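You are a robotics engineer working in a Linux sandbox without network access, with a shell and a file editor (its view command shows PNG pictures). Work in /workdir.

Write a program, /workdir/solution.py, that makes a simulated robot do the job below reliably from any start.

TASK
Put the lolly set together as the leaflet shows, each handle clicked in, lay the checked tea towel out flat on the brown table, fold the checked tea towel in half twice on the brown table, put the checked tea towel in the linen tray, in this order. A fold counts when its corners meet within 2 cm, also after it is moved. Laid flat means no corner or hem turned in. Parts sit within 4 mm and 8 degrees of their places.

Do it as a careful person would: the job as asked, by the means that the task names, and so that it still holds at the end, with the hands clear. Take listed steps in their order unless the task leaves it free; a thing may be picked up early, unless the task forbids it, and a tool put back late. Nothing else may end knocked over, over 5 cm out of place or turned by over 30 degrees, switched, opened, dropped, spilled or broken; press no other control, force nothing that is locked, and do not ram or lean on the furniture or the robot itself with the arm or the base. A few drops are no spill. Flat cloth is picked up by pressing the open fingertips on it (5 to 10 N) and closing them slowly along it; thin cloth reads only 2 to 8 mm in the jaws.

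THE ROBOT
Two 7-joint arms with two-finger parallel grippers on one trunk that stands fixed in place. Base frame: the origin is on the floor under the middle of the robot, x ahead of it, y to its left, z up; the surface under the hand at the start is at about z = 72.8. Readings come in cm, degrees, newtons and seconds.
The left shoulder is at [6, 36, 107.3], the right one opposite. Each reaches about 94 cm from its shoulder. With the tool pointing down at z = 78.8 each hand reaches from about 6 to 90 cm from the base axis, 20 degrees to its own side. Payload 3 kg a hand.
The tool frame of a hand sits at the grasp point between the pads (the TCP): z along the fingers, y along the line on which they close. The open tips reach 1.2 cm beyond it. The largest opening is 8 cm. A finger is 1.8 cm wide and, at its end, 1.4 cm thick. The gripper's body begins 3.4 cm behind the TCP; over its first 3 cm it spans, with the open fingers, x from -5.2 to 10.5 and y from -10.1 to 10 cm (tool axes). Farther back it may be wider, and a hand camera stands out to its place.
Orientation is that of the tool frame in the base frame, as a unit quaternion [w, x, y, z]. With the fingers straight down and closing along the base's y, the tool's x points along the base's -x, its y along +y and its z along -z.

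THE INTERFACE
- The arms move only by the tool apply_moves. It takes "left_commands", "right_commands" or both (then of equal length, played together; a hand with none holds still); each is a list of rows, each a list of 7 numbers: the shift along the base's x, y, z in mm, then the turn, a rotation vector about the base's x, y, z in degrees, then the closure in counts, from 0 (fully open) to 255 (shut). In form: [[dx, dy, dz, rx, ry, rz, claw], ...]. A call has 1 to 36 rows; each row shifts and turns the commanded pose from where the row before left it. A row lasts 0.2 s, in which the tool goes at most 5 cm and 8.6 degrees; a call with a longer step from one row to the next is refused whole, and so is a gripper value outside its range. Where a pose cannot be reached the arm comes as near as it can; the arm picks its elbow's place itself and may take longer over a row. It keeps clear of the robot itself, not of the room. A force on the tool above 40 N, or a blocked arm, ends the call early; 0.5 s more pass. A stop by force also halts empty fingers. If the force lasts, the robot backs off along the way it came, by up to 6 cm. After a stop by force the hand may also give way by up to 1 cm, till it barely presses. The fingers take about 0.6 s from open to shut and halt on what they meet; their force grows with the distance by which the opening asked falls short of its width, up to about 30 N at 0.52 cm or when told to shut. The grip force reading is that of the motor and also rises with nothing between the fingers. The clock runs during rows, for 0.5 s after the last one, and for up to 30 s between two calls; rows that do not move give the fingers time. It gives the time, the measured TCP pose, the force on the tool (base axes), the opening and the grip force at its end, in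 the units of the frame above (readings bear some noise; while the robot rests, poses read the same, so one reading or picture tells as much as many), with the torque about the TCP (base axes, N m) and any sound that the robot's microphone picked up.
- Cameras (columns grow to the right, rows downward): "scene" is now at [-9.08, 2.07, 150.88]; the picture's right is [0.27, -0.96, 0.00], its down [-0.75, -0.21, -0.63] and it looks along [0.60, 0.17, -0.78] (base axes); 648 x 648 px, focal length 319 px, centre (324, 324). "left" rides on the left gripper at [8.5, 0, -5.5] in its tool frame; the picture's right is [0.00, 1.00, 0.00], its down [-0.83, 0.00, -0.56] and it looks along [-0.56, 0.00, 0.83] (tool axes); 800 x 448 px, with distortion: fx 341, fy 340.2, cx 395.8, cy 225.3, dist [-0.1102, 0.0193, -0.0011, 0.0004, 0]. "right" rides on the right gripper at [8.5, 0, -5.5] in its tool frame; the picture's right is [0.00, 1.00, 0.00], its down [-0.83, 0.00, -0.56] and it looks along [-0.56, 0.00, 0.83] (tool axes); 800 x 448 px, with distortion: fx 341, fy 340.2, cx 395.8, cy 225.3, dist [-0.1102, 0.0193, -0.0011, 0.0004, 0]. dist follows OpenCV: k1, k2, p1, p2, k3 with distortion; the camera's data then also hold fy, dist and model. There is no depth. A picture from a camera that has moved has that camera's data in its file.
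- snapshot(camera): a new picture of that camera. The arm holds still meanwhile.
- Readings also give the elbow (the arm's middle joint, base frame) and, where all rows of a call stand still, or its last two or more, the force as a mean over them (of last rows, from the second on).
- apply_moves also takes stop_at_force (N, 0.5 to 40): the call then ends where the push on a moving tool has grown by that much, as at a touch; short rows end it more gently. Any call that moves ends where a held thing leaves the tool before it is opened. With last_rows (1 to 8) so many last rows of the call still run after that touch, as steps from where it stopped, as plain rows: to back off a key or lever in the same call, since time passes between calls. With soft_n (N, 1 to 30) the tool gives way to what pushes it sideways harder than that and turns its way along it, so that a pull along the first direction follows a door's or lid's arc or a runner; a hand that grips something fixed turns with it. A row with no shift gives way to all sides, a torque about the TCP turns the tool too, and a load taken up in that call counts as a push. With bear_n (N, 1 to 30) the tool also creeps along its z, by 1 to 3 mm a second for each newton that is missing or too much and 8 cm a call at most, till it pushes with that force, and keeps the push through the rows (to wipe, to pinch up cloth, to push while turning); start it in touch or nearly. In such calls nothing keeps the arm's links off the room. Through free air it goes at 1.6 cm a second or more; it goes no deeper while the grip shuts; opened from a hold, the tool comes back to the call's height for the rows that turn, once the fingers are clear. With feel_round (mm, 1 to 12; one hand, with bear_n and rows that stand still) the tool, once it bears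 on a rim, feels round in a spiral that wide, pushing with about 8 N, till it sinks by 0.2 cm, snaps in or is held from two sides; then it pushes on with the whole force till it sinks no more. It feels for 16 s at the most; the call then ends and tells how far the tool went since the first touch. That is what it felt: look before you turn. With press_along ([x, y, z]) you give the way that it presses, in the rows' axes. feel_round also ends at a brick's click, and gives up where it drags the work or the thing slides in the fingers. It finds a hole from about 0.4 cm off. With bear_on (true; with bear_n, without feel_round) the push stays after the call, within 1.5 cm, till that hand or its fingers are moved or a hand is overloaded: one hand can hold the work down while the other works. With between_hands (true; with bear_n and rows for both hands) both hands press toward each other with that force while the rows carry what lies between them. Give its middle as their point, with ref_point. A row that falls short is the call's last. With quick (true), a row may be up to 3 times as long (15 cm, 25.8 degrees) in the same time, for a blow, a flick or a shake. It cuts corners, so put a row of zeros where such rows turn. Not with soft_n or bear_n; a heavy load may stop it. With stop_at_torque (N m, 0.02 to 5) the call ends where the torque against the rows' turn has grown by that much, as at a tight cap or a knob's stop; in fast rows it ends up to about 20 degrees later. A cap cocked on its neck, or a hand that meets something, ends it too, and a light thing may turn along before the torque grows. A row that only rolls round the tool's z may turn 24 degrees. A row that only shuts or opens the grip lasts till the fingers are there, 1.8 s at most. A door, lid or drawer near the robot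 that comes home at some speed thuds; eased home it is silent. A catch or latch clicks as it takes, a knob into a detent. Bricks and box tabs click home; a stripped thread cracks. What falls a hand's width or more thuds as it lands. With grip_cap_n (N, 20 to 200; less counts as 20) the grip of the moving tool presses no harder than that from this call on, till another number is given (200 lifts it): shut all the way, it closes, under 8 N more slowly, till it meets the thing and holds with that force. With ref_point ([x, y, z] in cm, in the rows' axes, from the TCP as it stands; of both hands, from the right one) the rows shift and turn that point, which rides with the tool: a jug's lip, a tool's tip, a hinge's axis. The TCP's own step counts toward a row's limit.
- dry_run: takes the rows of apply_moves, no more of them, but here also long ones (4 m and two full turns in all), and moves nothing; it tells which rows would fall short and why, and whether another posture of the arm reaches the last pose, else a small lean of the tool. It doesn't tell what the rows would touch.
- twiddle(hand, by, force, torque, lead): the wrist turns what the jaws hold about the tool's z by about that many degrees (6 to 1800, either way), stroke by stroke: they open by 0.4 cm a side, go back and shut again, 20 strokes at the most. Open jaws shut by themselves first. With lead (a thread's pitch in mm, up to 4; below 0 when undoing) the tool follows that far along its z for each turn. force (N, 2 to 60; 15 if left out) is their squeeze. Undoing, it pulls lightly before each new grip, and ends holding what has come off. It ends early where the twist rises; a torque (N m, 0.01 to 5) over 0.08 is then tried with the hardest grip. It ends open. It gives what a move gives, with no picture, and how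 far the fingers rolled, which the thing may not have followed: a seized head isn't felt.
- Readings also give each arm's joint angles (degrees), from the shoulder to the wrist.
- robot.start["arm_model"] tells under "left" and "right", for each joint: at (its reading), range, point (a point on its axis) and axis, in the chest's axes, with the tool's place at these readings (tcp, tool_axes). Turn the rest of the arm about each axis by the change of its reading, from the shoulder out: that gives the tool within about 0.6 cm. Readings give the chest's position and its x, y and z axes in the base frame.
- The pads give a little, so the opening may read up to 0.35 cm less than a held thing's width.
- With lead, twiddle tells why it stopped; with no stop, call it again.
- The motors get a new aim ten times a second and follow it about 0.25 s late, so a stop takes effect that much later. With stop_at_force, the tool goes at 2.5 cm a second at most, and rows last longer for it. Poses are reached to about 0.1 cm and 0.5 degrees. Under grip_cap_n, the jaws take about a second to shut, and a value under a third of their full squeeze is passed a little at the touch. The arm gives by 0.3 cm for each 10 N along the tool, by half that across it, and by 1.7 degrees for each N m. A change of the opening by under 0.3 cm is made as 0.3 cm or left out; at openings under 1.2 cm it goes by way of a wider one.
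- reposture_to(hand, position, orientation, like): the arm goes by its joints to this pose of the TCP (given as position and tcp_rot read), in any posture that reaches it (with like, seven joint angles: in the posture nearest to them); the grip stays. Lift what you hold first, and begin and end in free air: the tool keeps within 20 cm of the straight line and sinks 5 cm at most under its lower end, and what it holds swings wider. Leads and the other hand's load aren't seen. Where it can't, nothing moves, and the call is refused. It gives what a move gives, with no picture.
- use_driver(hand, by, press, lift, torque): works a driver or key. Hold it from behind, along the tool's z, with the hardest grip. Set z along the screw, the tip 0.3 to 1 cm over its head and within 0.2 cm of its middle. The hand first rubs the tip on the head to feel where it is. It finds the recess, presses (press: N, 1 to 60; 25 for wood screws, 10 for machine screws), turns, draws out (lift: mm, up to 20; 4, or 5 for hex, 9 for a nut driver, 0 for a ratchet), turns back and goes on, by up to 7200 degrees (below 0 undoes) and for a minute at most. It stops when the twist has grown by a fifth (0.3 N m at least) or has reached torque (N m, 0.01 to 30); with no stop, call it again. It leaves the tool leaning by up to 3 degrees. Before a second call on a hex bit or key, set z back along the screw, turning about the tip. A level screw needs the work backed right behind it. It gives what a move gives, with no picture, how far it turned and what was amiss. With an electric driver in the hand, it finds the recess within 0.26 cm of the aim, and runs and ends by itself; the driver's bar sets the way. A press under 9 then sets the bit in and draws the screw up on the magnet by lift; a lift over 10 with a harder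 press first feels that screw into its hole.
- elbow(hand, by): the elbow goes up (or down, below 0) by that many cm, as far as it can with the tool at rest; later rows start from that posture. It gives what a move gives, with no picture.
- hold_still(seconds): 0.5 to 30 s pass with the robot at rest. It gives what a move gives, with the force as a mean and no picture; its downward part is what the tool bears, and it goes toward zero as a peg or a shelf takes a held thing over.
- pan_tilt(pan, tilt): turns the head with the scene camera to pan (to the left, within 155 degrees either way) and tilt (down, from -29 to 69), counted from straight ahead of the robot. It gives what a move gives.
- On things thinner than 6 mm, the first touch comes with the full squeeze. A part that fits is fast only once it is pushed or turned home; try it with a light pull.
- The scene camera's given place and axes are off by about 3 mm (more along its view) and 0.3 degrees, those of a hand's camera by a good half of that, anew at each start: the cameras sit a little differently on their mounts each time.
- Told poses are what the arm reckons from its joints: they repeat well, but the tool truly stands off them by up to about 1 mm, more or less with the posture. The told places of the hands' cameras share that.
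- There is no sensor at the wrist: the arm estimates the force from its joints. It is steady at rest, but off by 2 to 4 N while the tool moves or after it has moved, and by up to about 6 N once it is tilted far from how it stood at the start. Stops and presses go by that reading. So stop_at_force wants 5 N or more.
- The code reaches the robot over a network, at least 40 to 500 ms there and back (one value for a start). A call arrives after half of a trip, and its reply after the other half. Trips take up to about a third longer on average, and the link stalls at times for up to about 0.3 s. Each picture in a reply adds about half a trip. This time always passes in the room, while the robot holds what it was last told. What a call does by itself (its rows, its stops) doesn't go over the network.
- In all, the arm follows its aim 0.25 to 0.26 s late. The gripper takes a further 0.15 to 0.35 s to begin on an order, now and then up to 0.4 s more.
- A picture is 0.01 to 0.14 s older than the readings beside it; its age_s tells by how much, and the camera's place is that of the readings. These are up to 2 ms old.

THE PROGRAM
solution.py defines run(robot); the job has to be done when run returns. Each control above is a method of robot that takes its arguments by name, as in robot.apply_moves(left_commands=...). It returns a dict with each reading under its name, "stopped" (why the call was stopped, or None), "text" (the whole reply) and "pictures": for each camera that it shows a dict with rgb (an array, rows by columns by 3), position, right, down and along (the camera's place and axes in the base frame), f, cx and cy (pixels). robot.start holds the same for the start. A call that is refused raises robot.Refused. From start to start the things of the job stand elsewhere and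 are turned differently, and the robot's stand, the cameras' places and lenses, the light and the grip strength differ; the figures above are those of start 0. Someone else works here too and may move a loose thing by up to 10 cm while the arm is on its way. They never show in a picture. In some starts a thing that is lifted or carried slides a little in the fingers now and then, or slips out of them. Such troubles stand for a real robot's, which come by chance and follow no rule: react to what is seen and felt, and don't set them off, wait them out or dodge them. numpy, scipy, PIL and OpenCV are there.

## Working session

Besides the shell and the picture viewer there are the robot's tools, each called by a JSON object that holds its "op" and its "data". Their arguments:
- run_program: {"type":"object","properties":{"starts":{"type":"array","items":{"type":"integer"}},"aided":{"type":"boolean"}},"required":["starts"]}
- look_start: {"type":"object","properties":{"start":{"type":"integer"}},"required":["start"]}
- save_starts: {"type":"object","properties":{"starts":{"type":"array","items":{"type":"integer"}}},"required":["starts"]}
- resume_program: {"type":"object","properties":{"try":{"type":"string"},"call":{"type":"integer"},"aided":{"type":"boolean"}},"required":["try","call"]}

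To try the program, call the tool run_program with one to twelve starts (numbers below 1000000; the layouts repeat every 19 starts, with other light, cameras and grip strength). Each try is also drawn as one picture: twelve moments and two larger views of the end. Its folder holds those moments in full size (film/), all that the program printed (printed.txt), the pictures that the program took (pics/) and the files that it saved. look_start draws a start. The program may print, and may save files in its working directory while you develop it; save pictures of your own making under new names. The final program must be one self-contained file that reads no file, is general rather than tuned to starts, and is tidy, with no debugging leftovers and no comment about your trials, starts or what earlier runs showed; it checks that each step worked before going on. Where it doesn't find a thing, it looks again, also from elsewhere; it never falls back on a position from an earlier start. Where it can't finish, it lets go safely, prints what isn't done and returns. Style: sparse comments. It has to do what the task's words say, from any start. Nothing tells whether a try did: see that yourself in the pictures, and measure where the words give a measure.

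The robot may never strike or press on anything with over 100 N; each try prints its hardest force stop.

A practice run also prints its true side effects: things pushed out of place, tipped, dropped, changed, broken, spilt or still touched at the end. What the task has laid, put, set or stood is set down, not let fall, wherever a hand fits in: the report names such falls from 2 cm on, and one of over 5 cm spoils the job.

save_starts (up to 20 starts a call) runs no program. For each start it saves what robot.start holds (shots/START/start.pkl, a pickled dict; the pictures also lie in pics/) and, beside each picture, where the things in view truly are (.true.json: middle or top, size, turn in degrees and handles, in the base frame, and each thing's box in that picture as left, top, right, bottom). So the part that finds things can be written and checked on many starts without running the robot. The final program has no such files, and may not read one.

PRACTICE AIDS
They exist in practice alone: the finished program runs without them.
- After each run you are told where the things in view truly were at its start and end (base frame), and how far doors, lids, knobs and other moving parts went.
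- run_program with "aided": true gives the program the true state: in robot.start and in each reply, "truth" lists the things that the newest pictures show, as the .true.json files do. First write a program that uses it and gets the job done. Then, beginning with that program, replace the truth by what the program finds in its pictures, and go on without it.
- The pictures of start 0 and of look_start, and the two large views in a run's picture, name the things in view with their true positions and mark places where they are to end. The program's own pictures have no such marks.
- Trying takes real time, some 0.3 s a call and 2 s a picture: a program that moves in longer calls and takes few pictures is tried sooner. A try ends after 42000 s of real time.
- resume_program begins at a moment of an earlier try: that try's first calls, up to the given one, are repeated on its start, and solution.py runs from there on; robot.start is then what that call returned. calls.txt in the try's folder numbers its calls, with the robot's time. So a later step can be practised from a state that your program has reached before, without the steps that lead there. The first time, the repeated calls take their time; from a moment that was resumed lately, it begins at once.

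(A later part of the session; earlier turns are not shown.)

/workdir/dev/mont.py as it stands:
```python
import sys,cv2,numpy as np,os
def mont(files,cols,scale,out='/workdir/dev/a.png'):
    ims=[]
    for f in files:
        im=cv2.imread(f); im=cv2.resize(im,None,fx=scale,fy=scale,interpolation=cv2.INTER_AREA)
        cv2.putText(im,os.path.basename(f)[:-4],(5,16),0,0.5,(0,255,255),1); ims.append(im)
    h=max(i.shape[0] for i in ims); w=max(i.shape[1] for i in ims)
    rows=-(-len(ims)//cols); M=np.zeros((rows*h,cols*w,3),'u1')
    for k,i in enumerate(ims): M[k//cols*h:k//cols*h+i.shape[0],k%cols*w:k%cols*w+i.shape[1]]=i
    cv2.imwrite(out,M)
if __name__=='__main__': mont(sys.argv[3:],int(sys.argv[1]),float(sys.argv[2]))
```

```bash
cd /workdir; for s in 0 1 14; do echo == $s; grep -v -E "travel|mount|stock" runs/016_start$s/log.txt | sed 's/array//g' | cut -c1-260 | head -40; done
```

```text
== 0
[22 21s 28r] fill 0 cost 0.45 [ 46.61 -18.77  76.08] [0.  0.  1.7] [0. 0. 1.] 2.0
[25 30s 33r]   pick look 1.0 [ 46.74 -18.74  76.28] [0.24 0.04]
[27 31s 35r]   pick look 0.96 [ 46.7  -18.77  76.37] [0.3  0.21]
[29 35s 38r]   closed right 1.92 2.0 [0.1 0.  2. ]
[30 36s 40r]   meet right 0.4 [64.44  3.46 92.15] [0.  1.3 4.5] [-0. -1.  0.] {'left': ([  14.43,   30.18,    2.74,  107.08,   58.91,   54.33, -110.33]), 'right': ([  24.57,   36.08,    3.49,   96.64,   59.76,   49.66, -100.48])}
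[35 42s 48r]   watch right 0.5 [ 0.59 -0.04 -0.1 ] [-0.63 -5.96 -0.5 ] [ -0.7  -0.5 -18. ]
[38 47s 54r]   closed left 2.0 2.0 [-1.4  0.   0.4]
[41 51s 57r]   meet left 0.41 [64.44  8.54 87.12] [0.  0.  7.2] [ 0.  0. -1.] {'left': ([ 19.53,  24.73,   2.67, 114.88,  73.83,  38.28,  46.98]), 'right': ([  28.06,   29.29,    3.41,  107.02,   73.44,   32.94, -124.42])}
[47 60s 69r]   watch left 0.85 [ 0.32 -0.01 -0.15] [ 0.54 -6.57  0.25] [0 0 0]
[50 64s 73r]   closed right 2.63 2.7 [ 1.1 -0.2  2.5]
[56 73s 83r]   watch right 0.94 [0.07 0.04 0.02] [-0.25 -0.91 -0.7 ] [0 0 0]
[56 73s 83r]   stand 0.95 [ 0.01 -0.12  0.  ] 0.04
[58 74s 85r]   watch right 0.94 [-0.02 -0.01  0.01] [ 0.31 -0.03  0.86] [0 0 0]
[58 74s 85r]   stand 0.77 [-0.02 -0.06  0.  ] 0.05
[60 77s 88r]   in [0.01 0.02 0.81] [0.  1.  2.1] None
[61 79s 90r]   home [0.03 0.03 0.59] [-0.8  0.   0.4] stopped in row 7 (right hand): the force on the tool changed by as much as was asked; the commanded pose now lies on the row's line, as far along as the tool got
[64 82s 93r]   after 0.92 [-0.12  0.04  0.56]
[64 82s 95r] fill 1 cost 0.45 [ 50.31 -24.5   76.15] [0.  0.  1.7] [0. 0. 1.] 2.0
[67 90s 100r]   pick look 1.0 [ 50.37 -24.48  76.3 ] [0.16 0.02]
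[69 91s 101r]   pick look 0.99 [ 50.38 -24.48  76.43] [0.29 0.03]
[71 95s 104r]   closed right 1.92 2.0 [0.2 0.7 0.3]
[72 96s 105r]   meet right 0.47 [64.45  3.46 92.15] [0.  1.3 4.5] [-0. -1.  0.] {'left': ([  14.42,   30.18,    2.74,  107.09,   58.95,   54.35, -110.22]), 'right': ([24.61, 36.08,  3.49, 96.76, 59.91, 49.52, 79.45])}
[77 104s 115r]   watch right 0.84 [-0.1  -0.02  0.04] [-0.11  1.85  0.23] [0 0 0]
[80 108s 119r]   closed left 2.0 2.0 [-0.1  2.2 -0.2]
[83 112s 123r]   meet left 0.3 [64.44  8.54 87.13] [0.  0.  7.2] [ 0.  0. -1.] {'left': ([ 19.47,  24.77,   2.68, 114.89,  73.9 ,  38.31,  47.42]), 'right': ([  28.05,   29.29,    3.4 ,  107.02,   73.49,   32.96, -124.78])}
[88 120s 134r]   watch left 0.85 [ 0.06 -0.01  0.05] [ 0.12 -2.01 -0.2 ] [0 0 0]
[91 124s 139r]   closed right 2.63 2.7 [1.  0.1 2.5]
[97 132s 149r]   watch right 0.97 [ 0.09 -0.03  0.01] [-0.08 -1.17  0.13] [0 0 0]
[97 132s 149r]   stand 0.93 [-0.    0.07  0.  ] 0.38
[99 134s 151r]   watch right 0.96 [-0.01 -0.    0.01] [-0.08 -0.04 -0.14] [0 0 0]
[99 134s 151r]   stand 0.84 [-0.05 -0.02  0.  ] 0.08
[101 137s 155r]   in [ 0.   -0.04  0.8 ] [1.2 0.7 2.1] None
[102 139s 156r]   home [ 0.02 -0.04  0.56] [-1.3  0.7  2.1] stopped in row 5 (right hand): the force on the tool changed by as much as was asked; the commanded pose now lies on the row's line, as far along as the tool got
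[105 142s 159r]   after 0.96 [-0.04 -0.01  0.58]
[105 142s 160r] fill 2 cost 0.87 [ 56.63 -20.95  76.01] [0.  0.  1.7] [0. 0. 1.] 2.0
[108 145s 163r]   pick look 0.95 [ 56.6  -20.87  76.23] [0.24 0.92]
[110 147s 165r]   pick look 0.81 [ 56.6  -20.9   76.36] [0.35 0.59]
[112 150s 167r]   closed right 1.92 2.0 [1.  0.9 1.2]
[113 152s 169r]   meet right 0.47 [63.54  3.46 92.14] [ 0.  -1.3  4.5] [0. 1. 0.] {'left': ([ 18.02,  25.85,   2.77, 115.  ,  74.59,  38.88,  44.55]), 'right': ([  28.74,   31.69,    3.72,  105.03,   74.42,   32.13, -125.2 ])}
[118 158s 177r]   watch right 0.81 [ 0.    0.02 -0.06] [-0.36  1.05 -0.84] [0 0 0]
== 1
[22 24s 29r] fill 0 cost 0.45 [ 46.95 -28.99  76.61] [0.  0.  1.7] [0. 0. 1.] 2.0
[25 33s 34r]   pick look 0.98 [ 47.01 -29.04  76.68] [0.1  0.19]
[27 35s 36r]   pick look 1.0 [ 47.02 -29.03  76.69] [0.11 0.34]
[29 39s 39r]   closed right 1.94 2.0 [ 0.4  0.2 -0.5]
[30 41s 41r]   meet right 0.42 [ 62.44 -16.54  92.46] [ 0.  -1.3  4.5] [0. 1. 0.] {'left': ([ 31.41,  40.07,   4.04,  91.75,  61.12,  45.1 , -95.89]), 'right': ([  7.64,  23.92,   2.  , 114.46,  56.32,  58.37,  65.23])}
[35 48s 51r]   watch right 0.76 [-0.02 -0.04 -0.06] [-0.29  0.22 -0.18] [0 0 0]
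[38 53s 56r]   closed left 2.01 2.0 [-0.3 -1.1  1.2]
[41 57s 60r]   meet left 0.37 [ 62.44 -11.45  87.45] [0.  0.  7.2] [ 0.  0. -1.] {'left': ([36.47, 36.34,  4.55, 97.51, 72.14, 26.73, 63.53]), 'right': ([   9.94,   16.62,    1.62,  124.64,   70.5 ,   44.71, -138.12])}
[46 66s 71r]   watch left 0.82 [-0.09  0.04  0.01] [-0.02 -0.02  0.  ] [0 0 0]
[49 71s 76r]   closed right 2.58 2.7 [-0.6  1.5  0. ]
[55 79s 85r]   watch right 0.66 [0.17 0.04 0.21] [ 0.27 -2.03  0.21] [0.  0.7 0. ]
[55 79s 85r]   stand 0.93 [-0.02 -0.04  0.  ] 0.04
[57 81s 88r]   watch right 0.68 [ 0.04  0.01 -0.04] [-0.01  0.62  0.05] [0 0 0]
[57 81s 88r]   stand 0.87 [-0.02 -0.02  0.  ] 0.04
[59 84s 91r]   in [ 0.   -0.02  0.86] [ 1.3 -1.9 -0.5] None
[60 86s 93r]   home [ 0.03 -0.02  0.59] [ 1.2 -0.7  0. ] stopped in row 6 (right hand): the force on the tool changed by as much as was asked; the commanded pose now lies on the row's line, as far along as the tool got
[63 89s 96r]   after 0.77 [-0.07  0.01  0.54]
[63 89s 97r] fill 1 cost 0.8 [ 45.17 -36.05  76.61] [-0.   -0.08  1.71] [0.   0.26 0.97] 2.0
[66 94s 101r]   pick look 0.93 [ 45.26 -36.05  76.61] [0.08 0.29]
[68 96s 102r]   pick look 0.93 [ 45.32 -36.05  76.69] [0.17 0.05]
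[70 100s 105r]   closed right 1.94 2.0 [-0.5 -0.5 -1.2]
[71 102s 107r]   meet right 0.46 [ 61.5  -16.19  92.77] [0.  1.3 4.5] [-0. -1.  0.] {'left': ([33.97, 37.43,  4.18, 98.12, 86.44, 32.85, 48.62]), 'right': ([   8.59,   20.07,    1.87,  122.76,   77.19,   50.62, -144.51])}
[76 107s 115r]   watch right 0.76 [ 0.02  0.01 -0.16] [0.14 0.88 0.38] [0 0 0]
[79 112s 120r]   closed left 2.01 2.0 [ 0.7 -0.9  1.5]
[82 116s 125r]   meet left 0.21 [ 62.44 -11.46  87.44] [0.  0.  7.2] [ 0.  0. -1.] {'left': ([  36.41,   36.34,    4.58,   97.65,   71.96,   26.64, -116.35]), 'right': ([ 10.04,  16.54,   1.62, 124.68,  70.33,  44.55,  42.16])}
[87 124s 137r]   watch left 0.53 [ 0.03 -0.09 -0.26] [-0.47 -1.29  1.33] [ -0.7  -0.5 -18. ]
[90 130s 143r]   closed right 2.58 2.7 [-1.5  0.5 -2. ]
[96 139s 152r]   watch right 0.95 [-0.15  0.03  0.32] [ 1.29 -0.11 -0.  ] [0 0 0]
[96 139s 152r]   stand 0.97 [0.02 0.   0.  ] 0.57
[98 141s 154r]   watch right 0.95 [ 0.11 -0.01 -0.13] [-0.16 -0.73  0.02] [0 0 0]
[98 141s 154r]   stand 0.88 [ 0.07 -0.05  0.  ] 0.09
[100 144s 157r]   in [-0.05 -0.    0.74] [-0.1  1.1 -1.4] None
[101 146s 159r]   home [-0.04  0.01  0.59] [0.8 1.3 0.6] stopped in row 5 (right hand): the force on the tool changed by as much as was asked; the commanded pose now lies on the row's line, as far along as the tool got
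[104 149s 162r]   after 0.98 [-0.05  0.03  0.57]
[104 149s 163r] fill 2 cost 0.65 [ 41.58 -41.16  76.49] [0.   0.08 1.71] [ 0.   -0.26  0.97] 2.0
[107 157s 168r]   pick look 0.86 [ 41.15 -41.1   76.48] [0.43 1.04]
[109 159s 170r]   pick look 0.74 [ 41.13 -41.11  76.76] [0.52 0.05]
[111 163s 173r]   closed right 1.94 2.0 [ 1.3  0.1 -0.7]
[112 164s 175r]   meet right 0.53 [ 61.52 -16.19  92.77] [ 0.  -1.3  4.5] [0. 1. 0.] {'left': ([33.96, 37.43,  4.18, 98.11, 86.3 , 32.86, 49.1 ]), 'right': ([   8.55,   20.22,    1.89,  122.65,   77.23,   50.73, -144.89])}
[117 173s 185r]   watch right 0.69 [ 0.63 -0.01 -0.25] [0.17 0.93 0.67] [ 0  0 18]
== 14
[23 24s 30r] fill 0 cost 0.51 [ 39.08 -58.97  76.29] [0.  0.  1.7] [0. 0. 1.] 2.0
[26 32s 35r]   pick look 0.98 [ 39.06 -59.    76.23] [0.07 0.81]
[28 34s 37r]   pick look 1.0 [ 39.11 -58.97  76.19] [0.1  0.39]
[30 38s 40r]   closed right 1.92 2.0 [ 0.  -2.5  2.3]
[31 40s 42r]   meet right 0.45 [65.55  7.46 92.26] [0.  1.3 4.5] [-0. -1.  0.] {'left': ([ 13.24,  26.63,   2.8 , 113.48,  71.09,  42.  ,  44.49]), 'right': ([  30.34,   37.11,    4.43,   96.55,   69.77,   31.12, -118.89])}
[37 48s 53r]   watch right 0.5 [ 0.18 -0.07 -0.  ] [-0.16 -2.05  0.55] [ -0.7  -0.5 -18. ]
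[40 54s 59r]   closed left 2.0 2.0 [-2.5 -1.1 -0.2]
[43 57s 63r]   meet left 0.3 [65.56 12.55 87.25] [0.  0.  7.2] [ 0.  0. -1.] {'left': ([  11.18,   31.02,    2.66,  103.43,   55.62,   57.93, -108.8 ]), 'right': ([25.51, 40.23,  3.73, 88.2 , 56.72, 51.13, 84.68])}
[49 67s 75r]   watch left 0.66 [-0.01 -0.03 -0.07] [0.7  0.88 0.19] [0 0 0]
[52 71s 80r]   closed right 2.63 2.7 [-1.1 -2.3 -0.4]
[58 82s 91r]   watch right 0.9 [ 0.14  0.02 -0.08] [-0.01 -0.49 -0.05] [0 0 0]
[58 82s 91r]   stand 0.9 [-0.16  0.01  0.  ] 0.53
[60 83s 93r]   watch right 0.95 [ 0.01  0.01 -0.01] [0.22 0.2  0.14] [0 0 0]
[60 83s 93r]   stand 0.7 [ 0.04 -0.02  0.  ] 0.25
[62 86s 97r]   in [0.03 0.1  0.83] [-0.9 -1.6  1.4] None
[63 89s 99r]   home [0.03 0.02 0.31] [-0.8 -2.3  0.8] stopped in row 8 (right hand): the force on the tool changed by as much as was asked; the commanded pose now lies on the row's line, as far along as the tool got
[66 92s 101r]   after 0.98 [0.   0.04 0.33]
[66 92s 103r] fill 1 cost 0.65 [ 40.77 -50.43  76.24] [-0.   -0.08  1.71] [0.   0.26 0.97] 2.0
[69 98s 107r]   pick look 0.8 [ 40.3  -50.41  76.29] [0.47 0.24]
[71 99s 108r]   pick look 0.89 [ 40.82 -50.52  76.16] [0.13 0.35]
[73 103s 111r]   closed right 1.92 2.0 [ 1.4 -2.2  0. ]
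[74 105s 113r]   meet right 0.47 [65.5   7.82 92.57] [0.  1.3 4.5] [-0. -1.  0.] {'left': ([ 10.81,  28.33,   2.84, 112.54,  77.25,  48.93,  38.14]), 'right': ([  28.92,   37.58,    4.25,   96.38,   80.85,   36.45, -128.86])}
[79 112s 124r]   watch right 0.52 [-0.71 -0.07 -0.35] [-0.38  3.59  0.29] [ -0.7  -0.5 -18. ]
[82 117s 130r]   closed left 1.92 2.0 [-1.9 -1.  -1.6]
[85 121s 134r]   meet left 0.42 [65.56 12.55 87.24] [0.  0.  7.2] [ 0.  0. -1.] {'left': ([  11.2 ,   30.99,    2.66,  103.4 ,   55.6 ,   57.95, -108.55]), 'right': ([25.52, 40.23,  3.73, 88.2 , 56.71, 51.13, 84.85])}
[90 129s 145r]   watch left 0.64 [-0.45 -0.05  0.39] [ 0.22 -3.29  0.43] [ -0.7  -0.5 -18. ]
[93 134s 149r]   closed right 2.63 2.7 [ 0.3 -3.4 -0.2]
[99 144s 159r]   watch right 0.75 [ 0.19  0.03 -0.07] [-0.28 -1.31 -1.28] [0 0 0]
[99 144s 159r]   stand 0.83 [-0.06  0.13  0.  ] 0.77
[101 145s 161r]   watch right 0.68 [-0.03  0.08 -0.01] [ 0.38  0.33 -1.58] [0 0 0]
[101 145s 161r]   stand 0.73 [-0.05  0.01  0.  ] 0.15
[103 149s 165r]   in [0.   0.07 0.81] [ 0.  -2.4  1.5] None
[104 151s 167r]   home [-0.02  0.05  0.31] [-0.7 -2.7  3.1] stopped in row 8 (right hand): the force on the tool changed by as much as was asked; the commanded pose now lies on the row's line, as far along as the tool got
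[107 154s 170r]   after 0.91 [-0.    0.02  0.38]
[107 154s 171r] fill 2 cost 0.66 [ 39.85 -43.42  76.3 ] [-0.   -0.08  1.71] [0.   0.26 0.97] 2.0
[110 159s 174r]   pick look 0.83 [ 39.35 -43.53  76.32] [0.51 1.16]
[112 161s 176r]   pick look 0.75 [ 39.22 -43.49  76.25] [0.63 0.44]
[114 165s 178r]   closed right 1.92 2.0 [ 0.5 -0.6  0.6]
[115 166s 180r]   meet right 0.57 [66.49  7.81 93.57] [0.  1.3 4.5] [-0. -1.  0.] {'left': ([   8.29,   31.67,    2.82,  105.  ,   63.36,   61.31, -116.33]), 'right': ([  25.49,   41.04,    4.15,   88.75,   67.05,   51.17, -102.73])}
```

```bash
cd /workdir; grep -A60 "fill 3" runs/016_start0/log.txt | grep -E "home|after|closed|watch" | sed 's/stopped in row.*tool got//' | cut -c1-150 | sed -n '1,9p'; grep -A30 "fill 6" runs/016_start0/log.txt | grep -E "home|after|closed|watch|stock" | sed 's/stopped in row.*tool got//' | cut -c1-150;  echo; tail -n 12 runs/016_start1/log.txt | grep -v meet| cut -c1-150; tail -n 3 runs/016_start1/calls.txt | cut -c1-200; python3 dev/mont.py 3 0.66 $(ls runs/016_start14/pics/*.png | tail -n 4) $(ls runs/016_start14/pics/*.png | tail -n 10 | head -5) $(ls runs/016_start1/pics/*.png | tail -n 3)
```

```text
[154 206s 228r]   closed right 2.11 2.2 [-1.5  0.1  0.6]
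[161 214s 238r]   watch right 0.81 [ 0.03 -0.04  0.05] [-0.42 -0.32 -1.14] [0 0 0]
[164 218s 242r]   closed left 0.26 0.3 [ 1.2  1.  -0.3]
[172 229s 254r]   watch left 0.82 [-0.06  0.01  0.15] [0.32 1.13 0.15] [0 0 0]
[175 233s 259r]   closed right 0.89 0.9 [0.8 0.9 3. ]
[181 241s 268r]   watch right 0.81 [0.02 0.02 0.02] [ 0.19 -0.78 -0.42] [0 0 0]
[183 243s 271r]   watch right 0.8 [-0.04 -0.01  0.05] [-0.15  0.33  0.09] [0 0 0]
[186 250s 280r]   home [0.34 0.13 0.62] [-2.1 -0.8  3.7] heard: snap | 
[189 254s 284r]   after 0.96 [0.23 0.14 0.69]
[280 391s 442r]   closed right 4.29 4.25 [-1.6 -1.   2.9]
[287 404s 461r]   watch right 0.58 [-0.2  -0.02  0.35] [ 0.92 -0.79 -0.35] [ -0.7  -0.5 -18. ]
[290 410s 467r]   closed left 0.96 1.1 [1.2 2.6 0.8]
[298 420s 480r]   watch left 0.77 [-0.28 -0.02  0.34] [-1.99 -3.02  3.46] [0 0 0]
[301 427s 486r]   closed right 4.29 4.25 [1.3 0.3 2.6]
[307 433s 493r]   watch right 0.84 [0.03 0.02 0.18] [-2.44  0.83  1.4 ] [0 0 0]
[309 435s 495r]   watch right 0.8 [ 0.04 -0.01 -0.04] [0.01 0.17 1.99] [0 0 0]
[312 440s 502r]   home [ 0.06  0.03 -0.01] [ 0.8 -1.3  3. ] 
[315 443s 505r]   after 0.81 [-0.55 -0.13 -0.  ]
[324 453s 513r] stock []  72.64
[331 461s 520r] stock [6, 5, 4, 3, 2, 1, 0] s[55.6 -8.5]0 b[ 70.  -14.1]0 72.8

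[233 362s 401r]   after 0.94 [0.06 0.07 0.63]
[233 362s 402r] fill 5 cost 0.13 [ 71.1  -56.08  74.39] [-0.6  0.   7.1] [1. 0. 0.] 2.2
[233 362s 402r] travel ['right'] 3.0 0
[237 370s 407r]   pick look 0.99 [ 70.96 -56.    74.65] [0.29 0.34]
[239 372s 409r]   pick look 0.99 [ 70.97 -56.    74.7 ] [0.34 0.34]
[241 376s 412r]   closed right 2.11 2.2 [ 0.4  0.2 -1.1]
[242 378s 414r] travel ['right', 'left'] 3.0 0
[247 385s 423r]   watch right 0.84 [-0.03  0.08  0.01] [ 0.24  0.69 -0.3 ] [0 0 0]
[250 390s 427r]   closed left 0.2 0.3 [-1.4 -3.2  1.6]
[253 394s 432r] travel ['left', 'right'] 2.8 38
255 400.8 s apply_moves
256 404.0 s reposture_to
257 406.1 s apply_moves
```

View /workdir/dev/a.png

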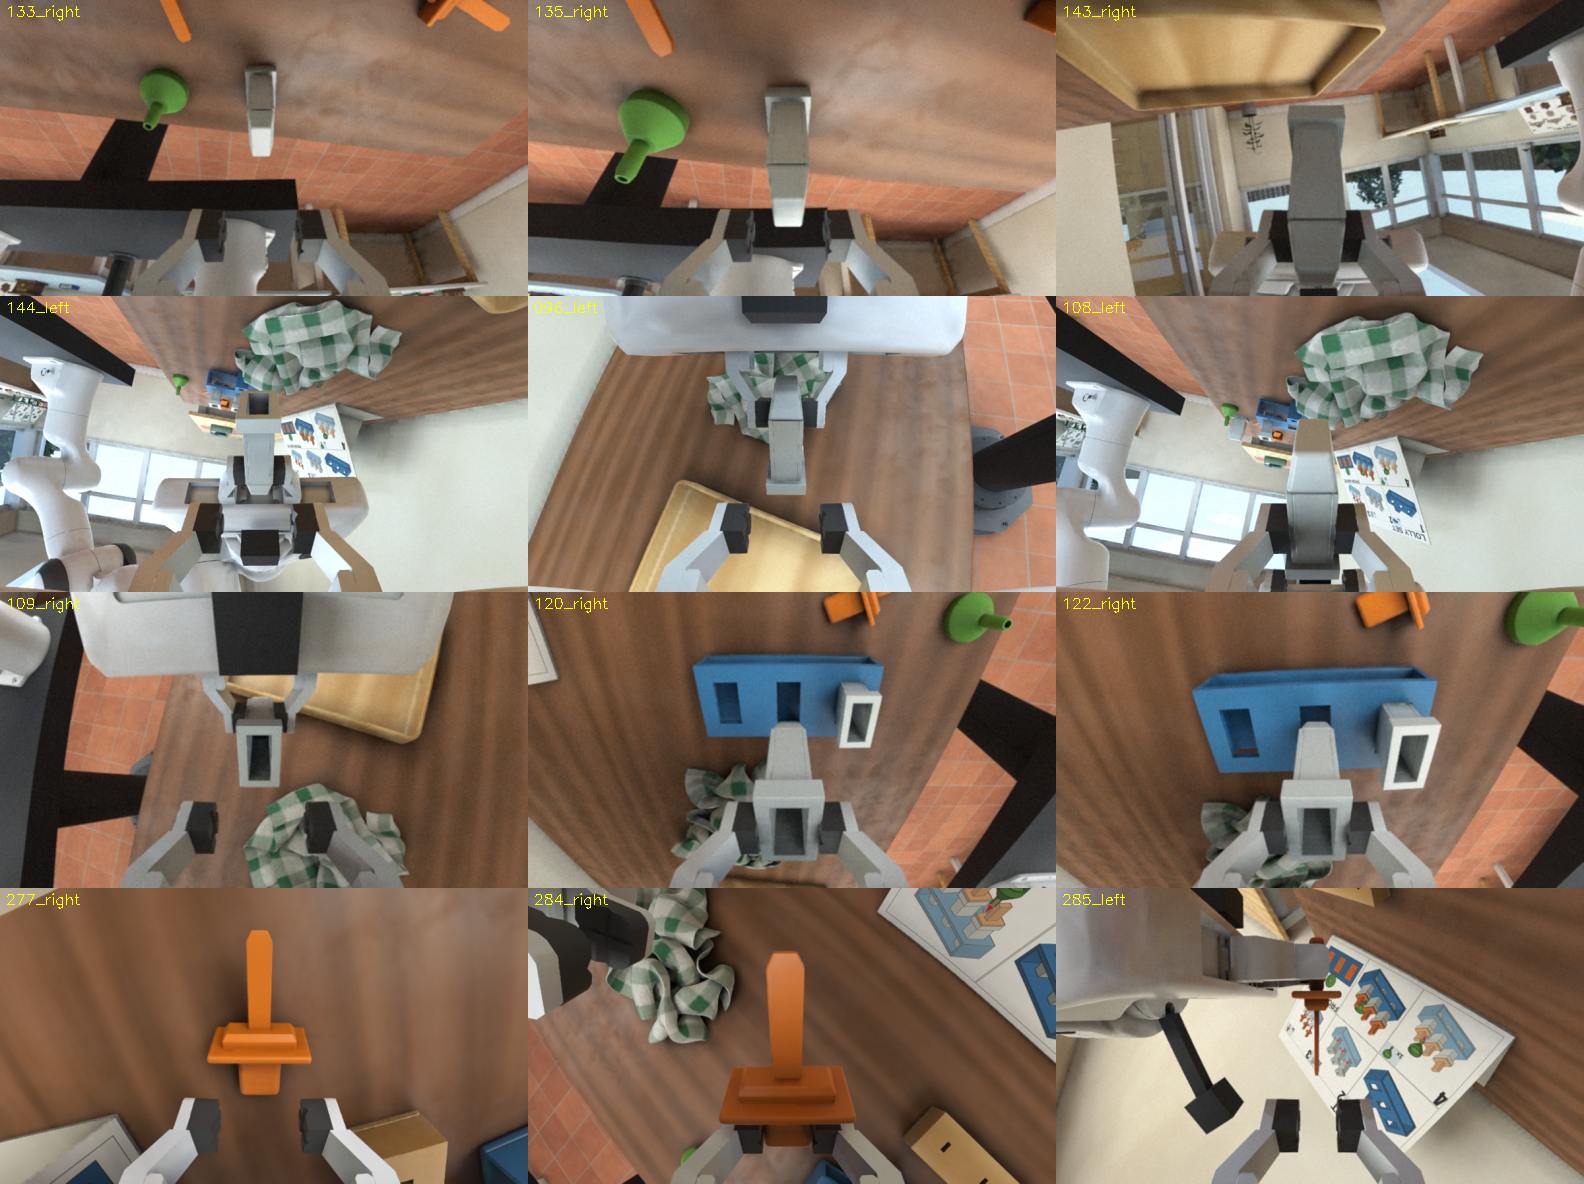

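```bash
cd /workdir && ls && ls src dev runs && wc -l src/* && cat dev/build.sh && cat src/00_core.py src/01_dev.py
```

```text
dev
pics
runs
shots
solution.py
src
start0
dev:
a.png
b.png
build.sh
col.pkl
fake.py
lay.pkl
lib.py
m1.py
m2.py
m3.py
m4.py
m5.py
m6.py
m7.py
m8.py
m9.py
mont.py
tools.py
x1.py
x2.py
x3.py
xt.py

runs:
002_start1
003_start5
004_start5
005_start5
006_start3
007_start9
008_start5
009_start5
010_start5
011_start5
012_start0
012_start1
012_start2
012_start3
012_start4
012_start5
012_start6
012_start7
012_start8
012_start9
013_start1
013_start3
014_start0
014_start1
014_start10
014_start11
014_start16
014_start17
014_start2
014_start4
014_start6
014_start7
014_start8
014_start9
015_start12
015_start13
015_start14
015_start15
015_start18
015_start3
015_start5
016_start0
016_start1
016_start14

src:
00_core.py
01_dev.py
05_rig.py
10_vision.py
12_models.py
14_fit.py
16_world.py
18_room.py
20_grasps.py
22_lolly.py
90_run.py
  266 src/00_core.py
   23 src/01_dev.py
  118 src/05_rig.py
  169 src/10_vision.py
   69 src/12_models.py
   87 src/14_fit.py
  196 src/16_world.py
  155 src/18_room.py
   65 src/20_grasps.py
  282 src/22_lolly.py
    8 src/90_run.py
 1438 total
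#!/bin/bash
# usage: build.sh [extra dev files]
cd /workdir && cat src/*.py "$@" > solution.py && python3 -c "import ast;ast.parse(open('solution.py').read())" && cat src/*.py > dev/lib.py && wc -l solution.py
"""Assembles the lolly set, then spreads the tea towel, folds it twice and lays it in the tray.

Lengths are in cm and angles in degrees; poses are 4x4 matrices in the base frame.
"""
import itertools

import cv2
import numpy as np
from scipy import ndimage, optimize
from scipy.spatial import ConvexHull, cKDTree
from scipy.spatial.transform import Rotation

HANDS = ("left", "right")
OTHER = {"left": "right", "right": "left"}
SIDE = {"left": 1.0, "right": -1.0}
X, Y, Z = np.eye(3)
OPEN = 8.0
TIP = 1.2
ARM_RADIUS = 7.0


class Failure(Exception):
    """A step did not work."""


# ---------------------------------------------------------------- geometry

def unit(v):
    v = np.asarray(v, float)
    return v / np.maximum(np.linalg.norm(v, axis=-1, keepdims=True), 1e-12)


def norm(v):
    return np.linalg.norm(v, axis=-1)


def heading(degrees):
    return np.array([np.cos(np.radians(degrees)), np.sin(np.radians(degrees)), 0.0])


def bearing(v):
    return float(np.degrees(np.arctan2(v[1], v[0])))


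def wrap(degrees, period=360.0):
    return (degrees + period / 2) % period - period / 2


def angle_between(a, b):
    return float(np.degrees(np.arccos(np.clip(unit(a) @ unit(b), -1, 1))))


def at_height(p, z):
    return np.array([p[0], p[1], z], float)


def rot(axis, degrees):
    return cv2.Rodrigues(unit(axis) * np.radians(degrees))[0]


def rotvec(R):
    return Rotation.from_matrix(R).as_rotvec(degrees=True)


def frame(p=(0, 0, 0), R=None):
    T = np.eye(4)
    T[:3, 3] = p
    if R is not None:
        T[:3, :3] = R
    return T


def inverse(T):
    return frame(-T[:3, :3].T @ T[:3, 3], T[:3, :3].T)


def apply(T, points):
    return np.asarray(points, float) @ T[:3, :3].T + T[:3, 3]


def shifted(T, by):
    return frame(T[:3, 3] + by, T[:3, :3])


def backed(T, by):
    return shifted(T, -by * T[:3, 2])


def twist(v):
    """Small motion from three shifts and a rotation vector."""
    return frame(v[:3], cv2.Rodrigues(np.radians(np.asarray(v[3:6], float)))[0])


def aim(p, along, x_side):
    """Frame at p whose z points along `along`, with its x toward `x_side`."""
    z = unit(along)
    y = unit(np.cross(z, x_side))
    return frame(p, np.column_stack([np.cross(y, z), y, z]))


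def down(p, yaw=0.0, lean=0.0):
    """Tool pointing down with its camera at the back of `yaw`; `lean` swings the tips forward."""
    ahead = heading(yaw)
    c, s = np.cos(np.radians(lean)), np.sin(np.radians(lean))
    return aim(p, s * ahead - c * Z, -c * ahead - s * Z)


def gap(A, B):
    return float(norm(A[:3, 3] - B[:3, 3])), float(norm(rotvec(A[:3, :3] @ B[:3, :3].T)))


def blend(A, B, share):
    turn = rotvec(B[:3, :3] @ A[:3, :3].T) * share
    return frame(A[:3, 3] + share * (B[:3, 3] - A[:3, 3]), cv2.Rodrigues(np.radians(turn))[0] @ A[:3, :3])


# ---------------------------------------------------------------- pictures

class Picture:
    def __init__(self, data, camera):
        self.rgb = np.ascontiguousarray(data["rgb"])
        self.camera, self.tool, self.opening = camera, None, OPEN
        self.told = aim(data["position"], data["along"], data["right"])
        self.pose = self.told
        self.focal = np.array([data["f"], data.get("fy", data["f"])], float)
        self.centre = np.array([data["cx"], data["cy"]], float) - 0.5
        self.dist = np.array(data.get("dist", np.zeros(5)), float)
        self.height, self.width = self.rgb.shape[:2]
        self.cache = {}

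    @property
    def eye(self):
        return self.pose[:3, 3]

    def _distort(self, n):
        k1, k2, p1, p2, _ = self.dist
        x, y = n[..., 0], n[..., 1]
        r2 = np.minimum(x * x + y * y, 4.0)
        gain = 1 + k1 * r2 + k2 * r2 * r2
        return np.stack([x * gain + 2 * p1 * x * y + p2 * (r2 + 2 * x * x),
                         y * gain + p1 * (r2 + 2 * y * y) + 2 * p2 * x * y], -1)

    def depth(self, points):
        return (np.asarray(points, float) - self.eye) @ self.pose[:3, 2]

    def project(self, points):
        local = (np.asarray(points, float) - self.eye) @ self.pose[:3, :3]
        flat = np.clip(local[..., :2] / np.maximum(local[..., 2:], 1e-3), -12, 12)
        return self._distort(flat) * self.focal + self.centre

    def rays(self, pixels):
        seen = (np.asarray(pixels, float) - self.centre) / self.focal
        n = seen.copy()
        for _ in range(12 if self.dist.any() else 0):
            n += seen - self._distort(n)
        return unit(np.concatenate([n, np.ones_like(n[..., :1])], -1) @ self.pose[:3, :3].T)

    def on_plane(self, pixels, point, normal=Z):
        rays = self.rays(pixels)
        return self.eye + rays * (((point - self.eye) @ normal) / (rays @ normal))[..., None]

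    def on_level(self, pixels, z):
        return self.on_plane(pixels, z * Z)

    def inside(self, pixels, margin=0):
        u, v = pixels[..., 0], pixels[..., 1]
        return (u >= margin) & (v >= margin) & (u <= self.width - 1 - margin) & (v <= self.height - 1 - margin)


def sample(image, pixels, mode=cv2.INTER_LINEAR):
    pixels = np.asarray(pixels, np.float32)
    grid = pixels if pixels.ndim == 3 else pixels.reshape(1, -1, 2)
    return cv2.remap(image, grid, None, mode).reshape(pixels.shape[:-1] + image.shape[2:])


def triangulate(eyes, rays):
    """The point nearest to all rays, and its greatest distance from one."""
    across = [np.eye(3) - np.outer(r, r) for r in rays]
    point = np.linalg.lstsq(sum(across), sum(a @ e for a, e in zip(across, eyes)), rcond=None)[0]
    return point, max(norm(a @ (point - e)) for a, e in zip(across, eyes))


# ---------------------------------------------------------------- arms

class Arm:
    """Kinematics of one arm, for choosing poses and postures that it reaches with ease."""

    def __init__(self, start, hand):
        model = start["arm_model"][hand]
        chest = frame(start["chest position"], np.array(start["chest axes"]).T)
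        self.zero = np.array(model["at"], float)
        self.low, self.high = np.array(model["range"], float).T
        self.points = apply(chest, model["point"])
        self.axes = unit(np.array(model["axis"]) @ chest[:3, :3].T)
        self.tool = read_pose(start, hand)
        self.shoulder = self.points[0]
        self.rest = self.zero * [0, 0, 0, 1, 0, 1, 0]
        self.skews = np.array([np.cross(np.eye(3), a) for a in self.axes])

    def forward(self, joints):
        turns = np.radians(np.atleast_2d(joints) - self.zero)
        R, p = np.tile(np.eye(3), (len(turns), 1, 1)), np.zeros((len(turns), 3))
        points, axes = [], []
        for turn, point, axis, K in zip(turns.T[..., None, None], self.points, self.axes, self.skews):
            points.append(R @ point + p)
            axes.append(R @ axis)
            R = R @ (np.eye(3) + np.sin(turn) * K + (1 - np.cos(turn)) * (K @ K))
            p = points[-1] - R @ point
        return R @ self.tool[:3, 3] + p, R @ self.tool[:3, :3], np.stack(points, 1), np.stack(axes, 1)

    def tool_at(self, joints):
        p, R, _, _ = self.forward(joints)
        return frame(p[0], R[0])

    def balls(self, joints):
        """Centres of balls of ARM_RADIUS that cover the arm down to the wrist."""
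        _, tool, points, axes = self.forward(joints)
        shoulder, elbow, wrist, flange = (points[:, k] for k in (1, 3, 5, 6))
        lines = ((shoulder, elbow, 4), (elbow, wrist, 6), (wrist - 3 * axes[:, 5], wrist + 3 * axes[:, 5], 2),
                 (flange - 12 * tool[..., 2], flange - 8 * tool[..., 2], 2))
        return np.concatenate([np.linspace(a, b, n, axis=1) for a, b, n in lines], 1)

    def path(self, first, last, start, goal, shares):
        """Poses from `start` to `goal` while the joints turn evenly from `first` to `last`."""
        poses = [frame(p, R) for p, R in zip(*self.forward(first + shares[:, None] * (last - first))[:2])]
        errors = inverse(poses[0]) @ start, inverse(poses[-1]) @ goal
        return [pose @ blend(*errors, share) for pose, share in zip(poses, shares)]

    def solve(self, poses, seed=None, rounds=40):
        """Joint angles for each pose and their distance from the limits (below 0: out of reach)."""
        poses = np.asarray(poses).reshape(-1, 4, 4)
        if seed is None:
            q = np.tile(self.rest, (len(poses), 1))
            out = poses[:, :3, 3] - self.shoulder
            q[:, 0] = np.degrees(np.arctan2(out[:, 1], out[:, 0])) * np.sign(self.axes[0, 2])
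            _, R, _, axes = self.forward(q)
            quat = Rotation.from_matrix(poses[:, :3, :3] @ R.transpose(0, 2, 1)).as_quat()
            roll = 2 * np.degrees(np.arctan2((quat[:, :3] * axes[:, 6]).sum(1), quat[:, 3]))
            middle = (self.low[6] + self.high[6]) / 2
            q[:, 6] = middle + wrap(roll - middle)
        else:
            q = np.broadcast_to(seed, (len(poses), 7)).astype(float)
        for k in range(rounds + 1):
            p, R, points, axes = self.forward(q)
            turn = Rotation.from_matrix(poses[:, :3, :3] @ R.transpose(0, 2, 1)).as_rotvec()
            error = np.hstack([(poses[:, :3, 3] - p) / 40, turn])
            if k == rounds:
                break
            J = np.concatenate([np.cross(axes, p[:, None] - points) / 40, axes], 2).transpose(0, 2, 1)
            ease = (self.rest - q) * [0, 0, 0.3, 0, 0.03, 0, 0]
            ease += 0.5 * (np.maximum(self.low + 25 - q, 0) - np.maximum(q - self.high + 25, 0))
            ease = np.radians(ease)[..., None] * (k < rounds - 6)
            step = ease + J.transpose(0, 2, 1) @ np.linalg.solve(
                J @ J.transpose(0, 2, 1) + 0.002 * np.eye(6), error[..., None] - J @ ease)
            step = np.degrees(step[..., 0])
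            q = np.clip(q + step / np.maximum(np.abs(step).max(1, keepdims=True) / 20, 1), self.low, self.high)
        slack = np.minimum(q - self.low, self.high - q)
        slack[:, 3] = np.minimum(slack[:, 3], q[:, 3] - 30)
        return q, np.where(norm(error) < 0.004, slack.min(1), -1.0 - 100 * norm(error))


def read_pose(reply, hand):
    w, x, y, z = reply[hand + "_tcp_rot"]
    return frame(reply[hand + "_position"], Rotation.from_quat([x, y, z, w]).as_matrix())


import time, pickle  #D
np.set_printoptions(precision=2, suppress=True, linewidth=220)  #D
T0, CALLS, LOGFILE = time.time(), [0, 0.0], [None]  #D
def log(*a):  #D
    print(f"[{CALLS[0]} {CALLS[1]:.0f}s {time.time() - T0:.0f}r]", *(np.round(x, 2) if isinstance(x, (float, tuple)) and not any(isinstance(y, str) for y in np.ravel(x)) else x for x in a), file=LOGFILE[0], flush=True)  #D
def extra(rig):  #D
    return " | ".join(l for l in rig.state["text"].split("\n") if not l.startswith(("left_", "right_", "chest", "head", "clock")) and "joints allow" not in l)  #D
class Spy:  #D
    def __init__(self, robot):  #D
        self.robot, self.start, self.Refused, self.truth = robot, robot.start, robot.Refused, []  #D
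        LOGFILE[0] = open("log.txt", "w")  #D
    def __getattr__(self, name):  #D
        def call(**k):  #D
            CALLS[0] += 1  #D
            r = getattr(self.robot, name)(**k)  #D
            CALLS[1] = r.get("clock", CALLS[1]) or CALLS[1]  #D
            if name == "snapshot":  #D
                self.truth = r.get("truth") or []  #D
            return r  #D
        return call  #D
def dump(room, name, **more):  #D
    t = lambda x: None if x is None else (x.shape.name, x.pose)  #D
    pickle.dump(dict({k: t(getattr(room, k)) for k in ("table", "tray", "leaflet", "stand", "block")}, loose=[t(x) for x in room.loose], seated={k: t(x) for k, x in room.seated.items()}, heap=room.heap, errors=room.rig.mount_errors, mounts=room.rig.mounts, **more), open(name, "wb"))  #D
```

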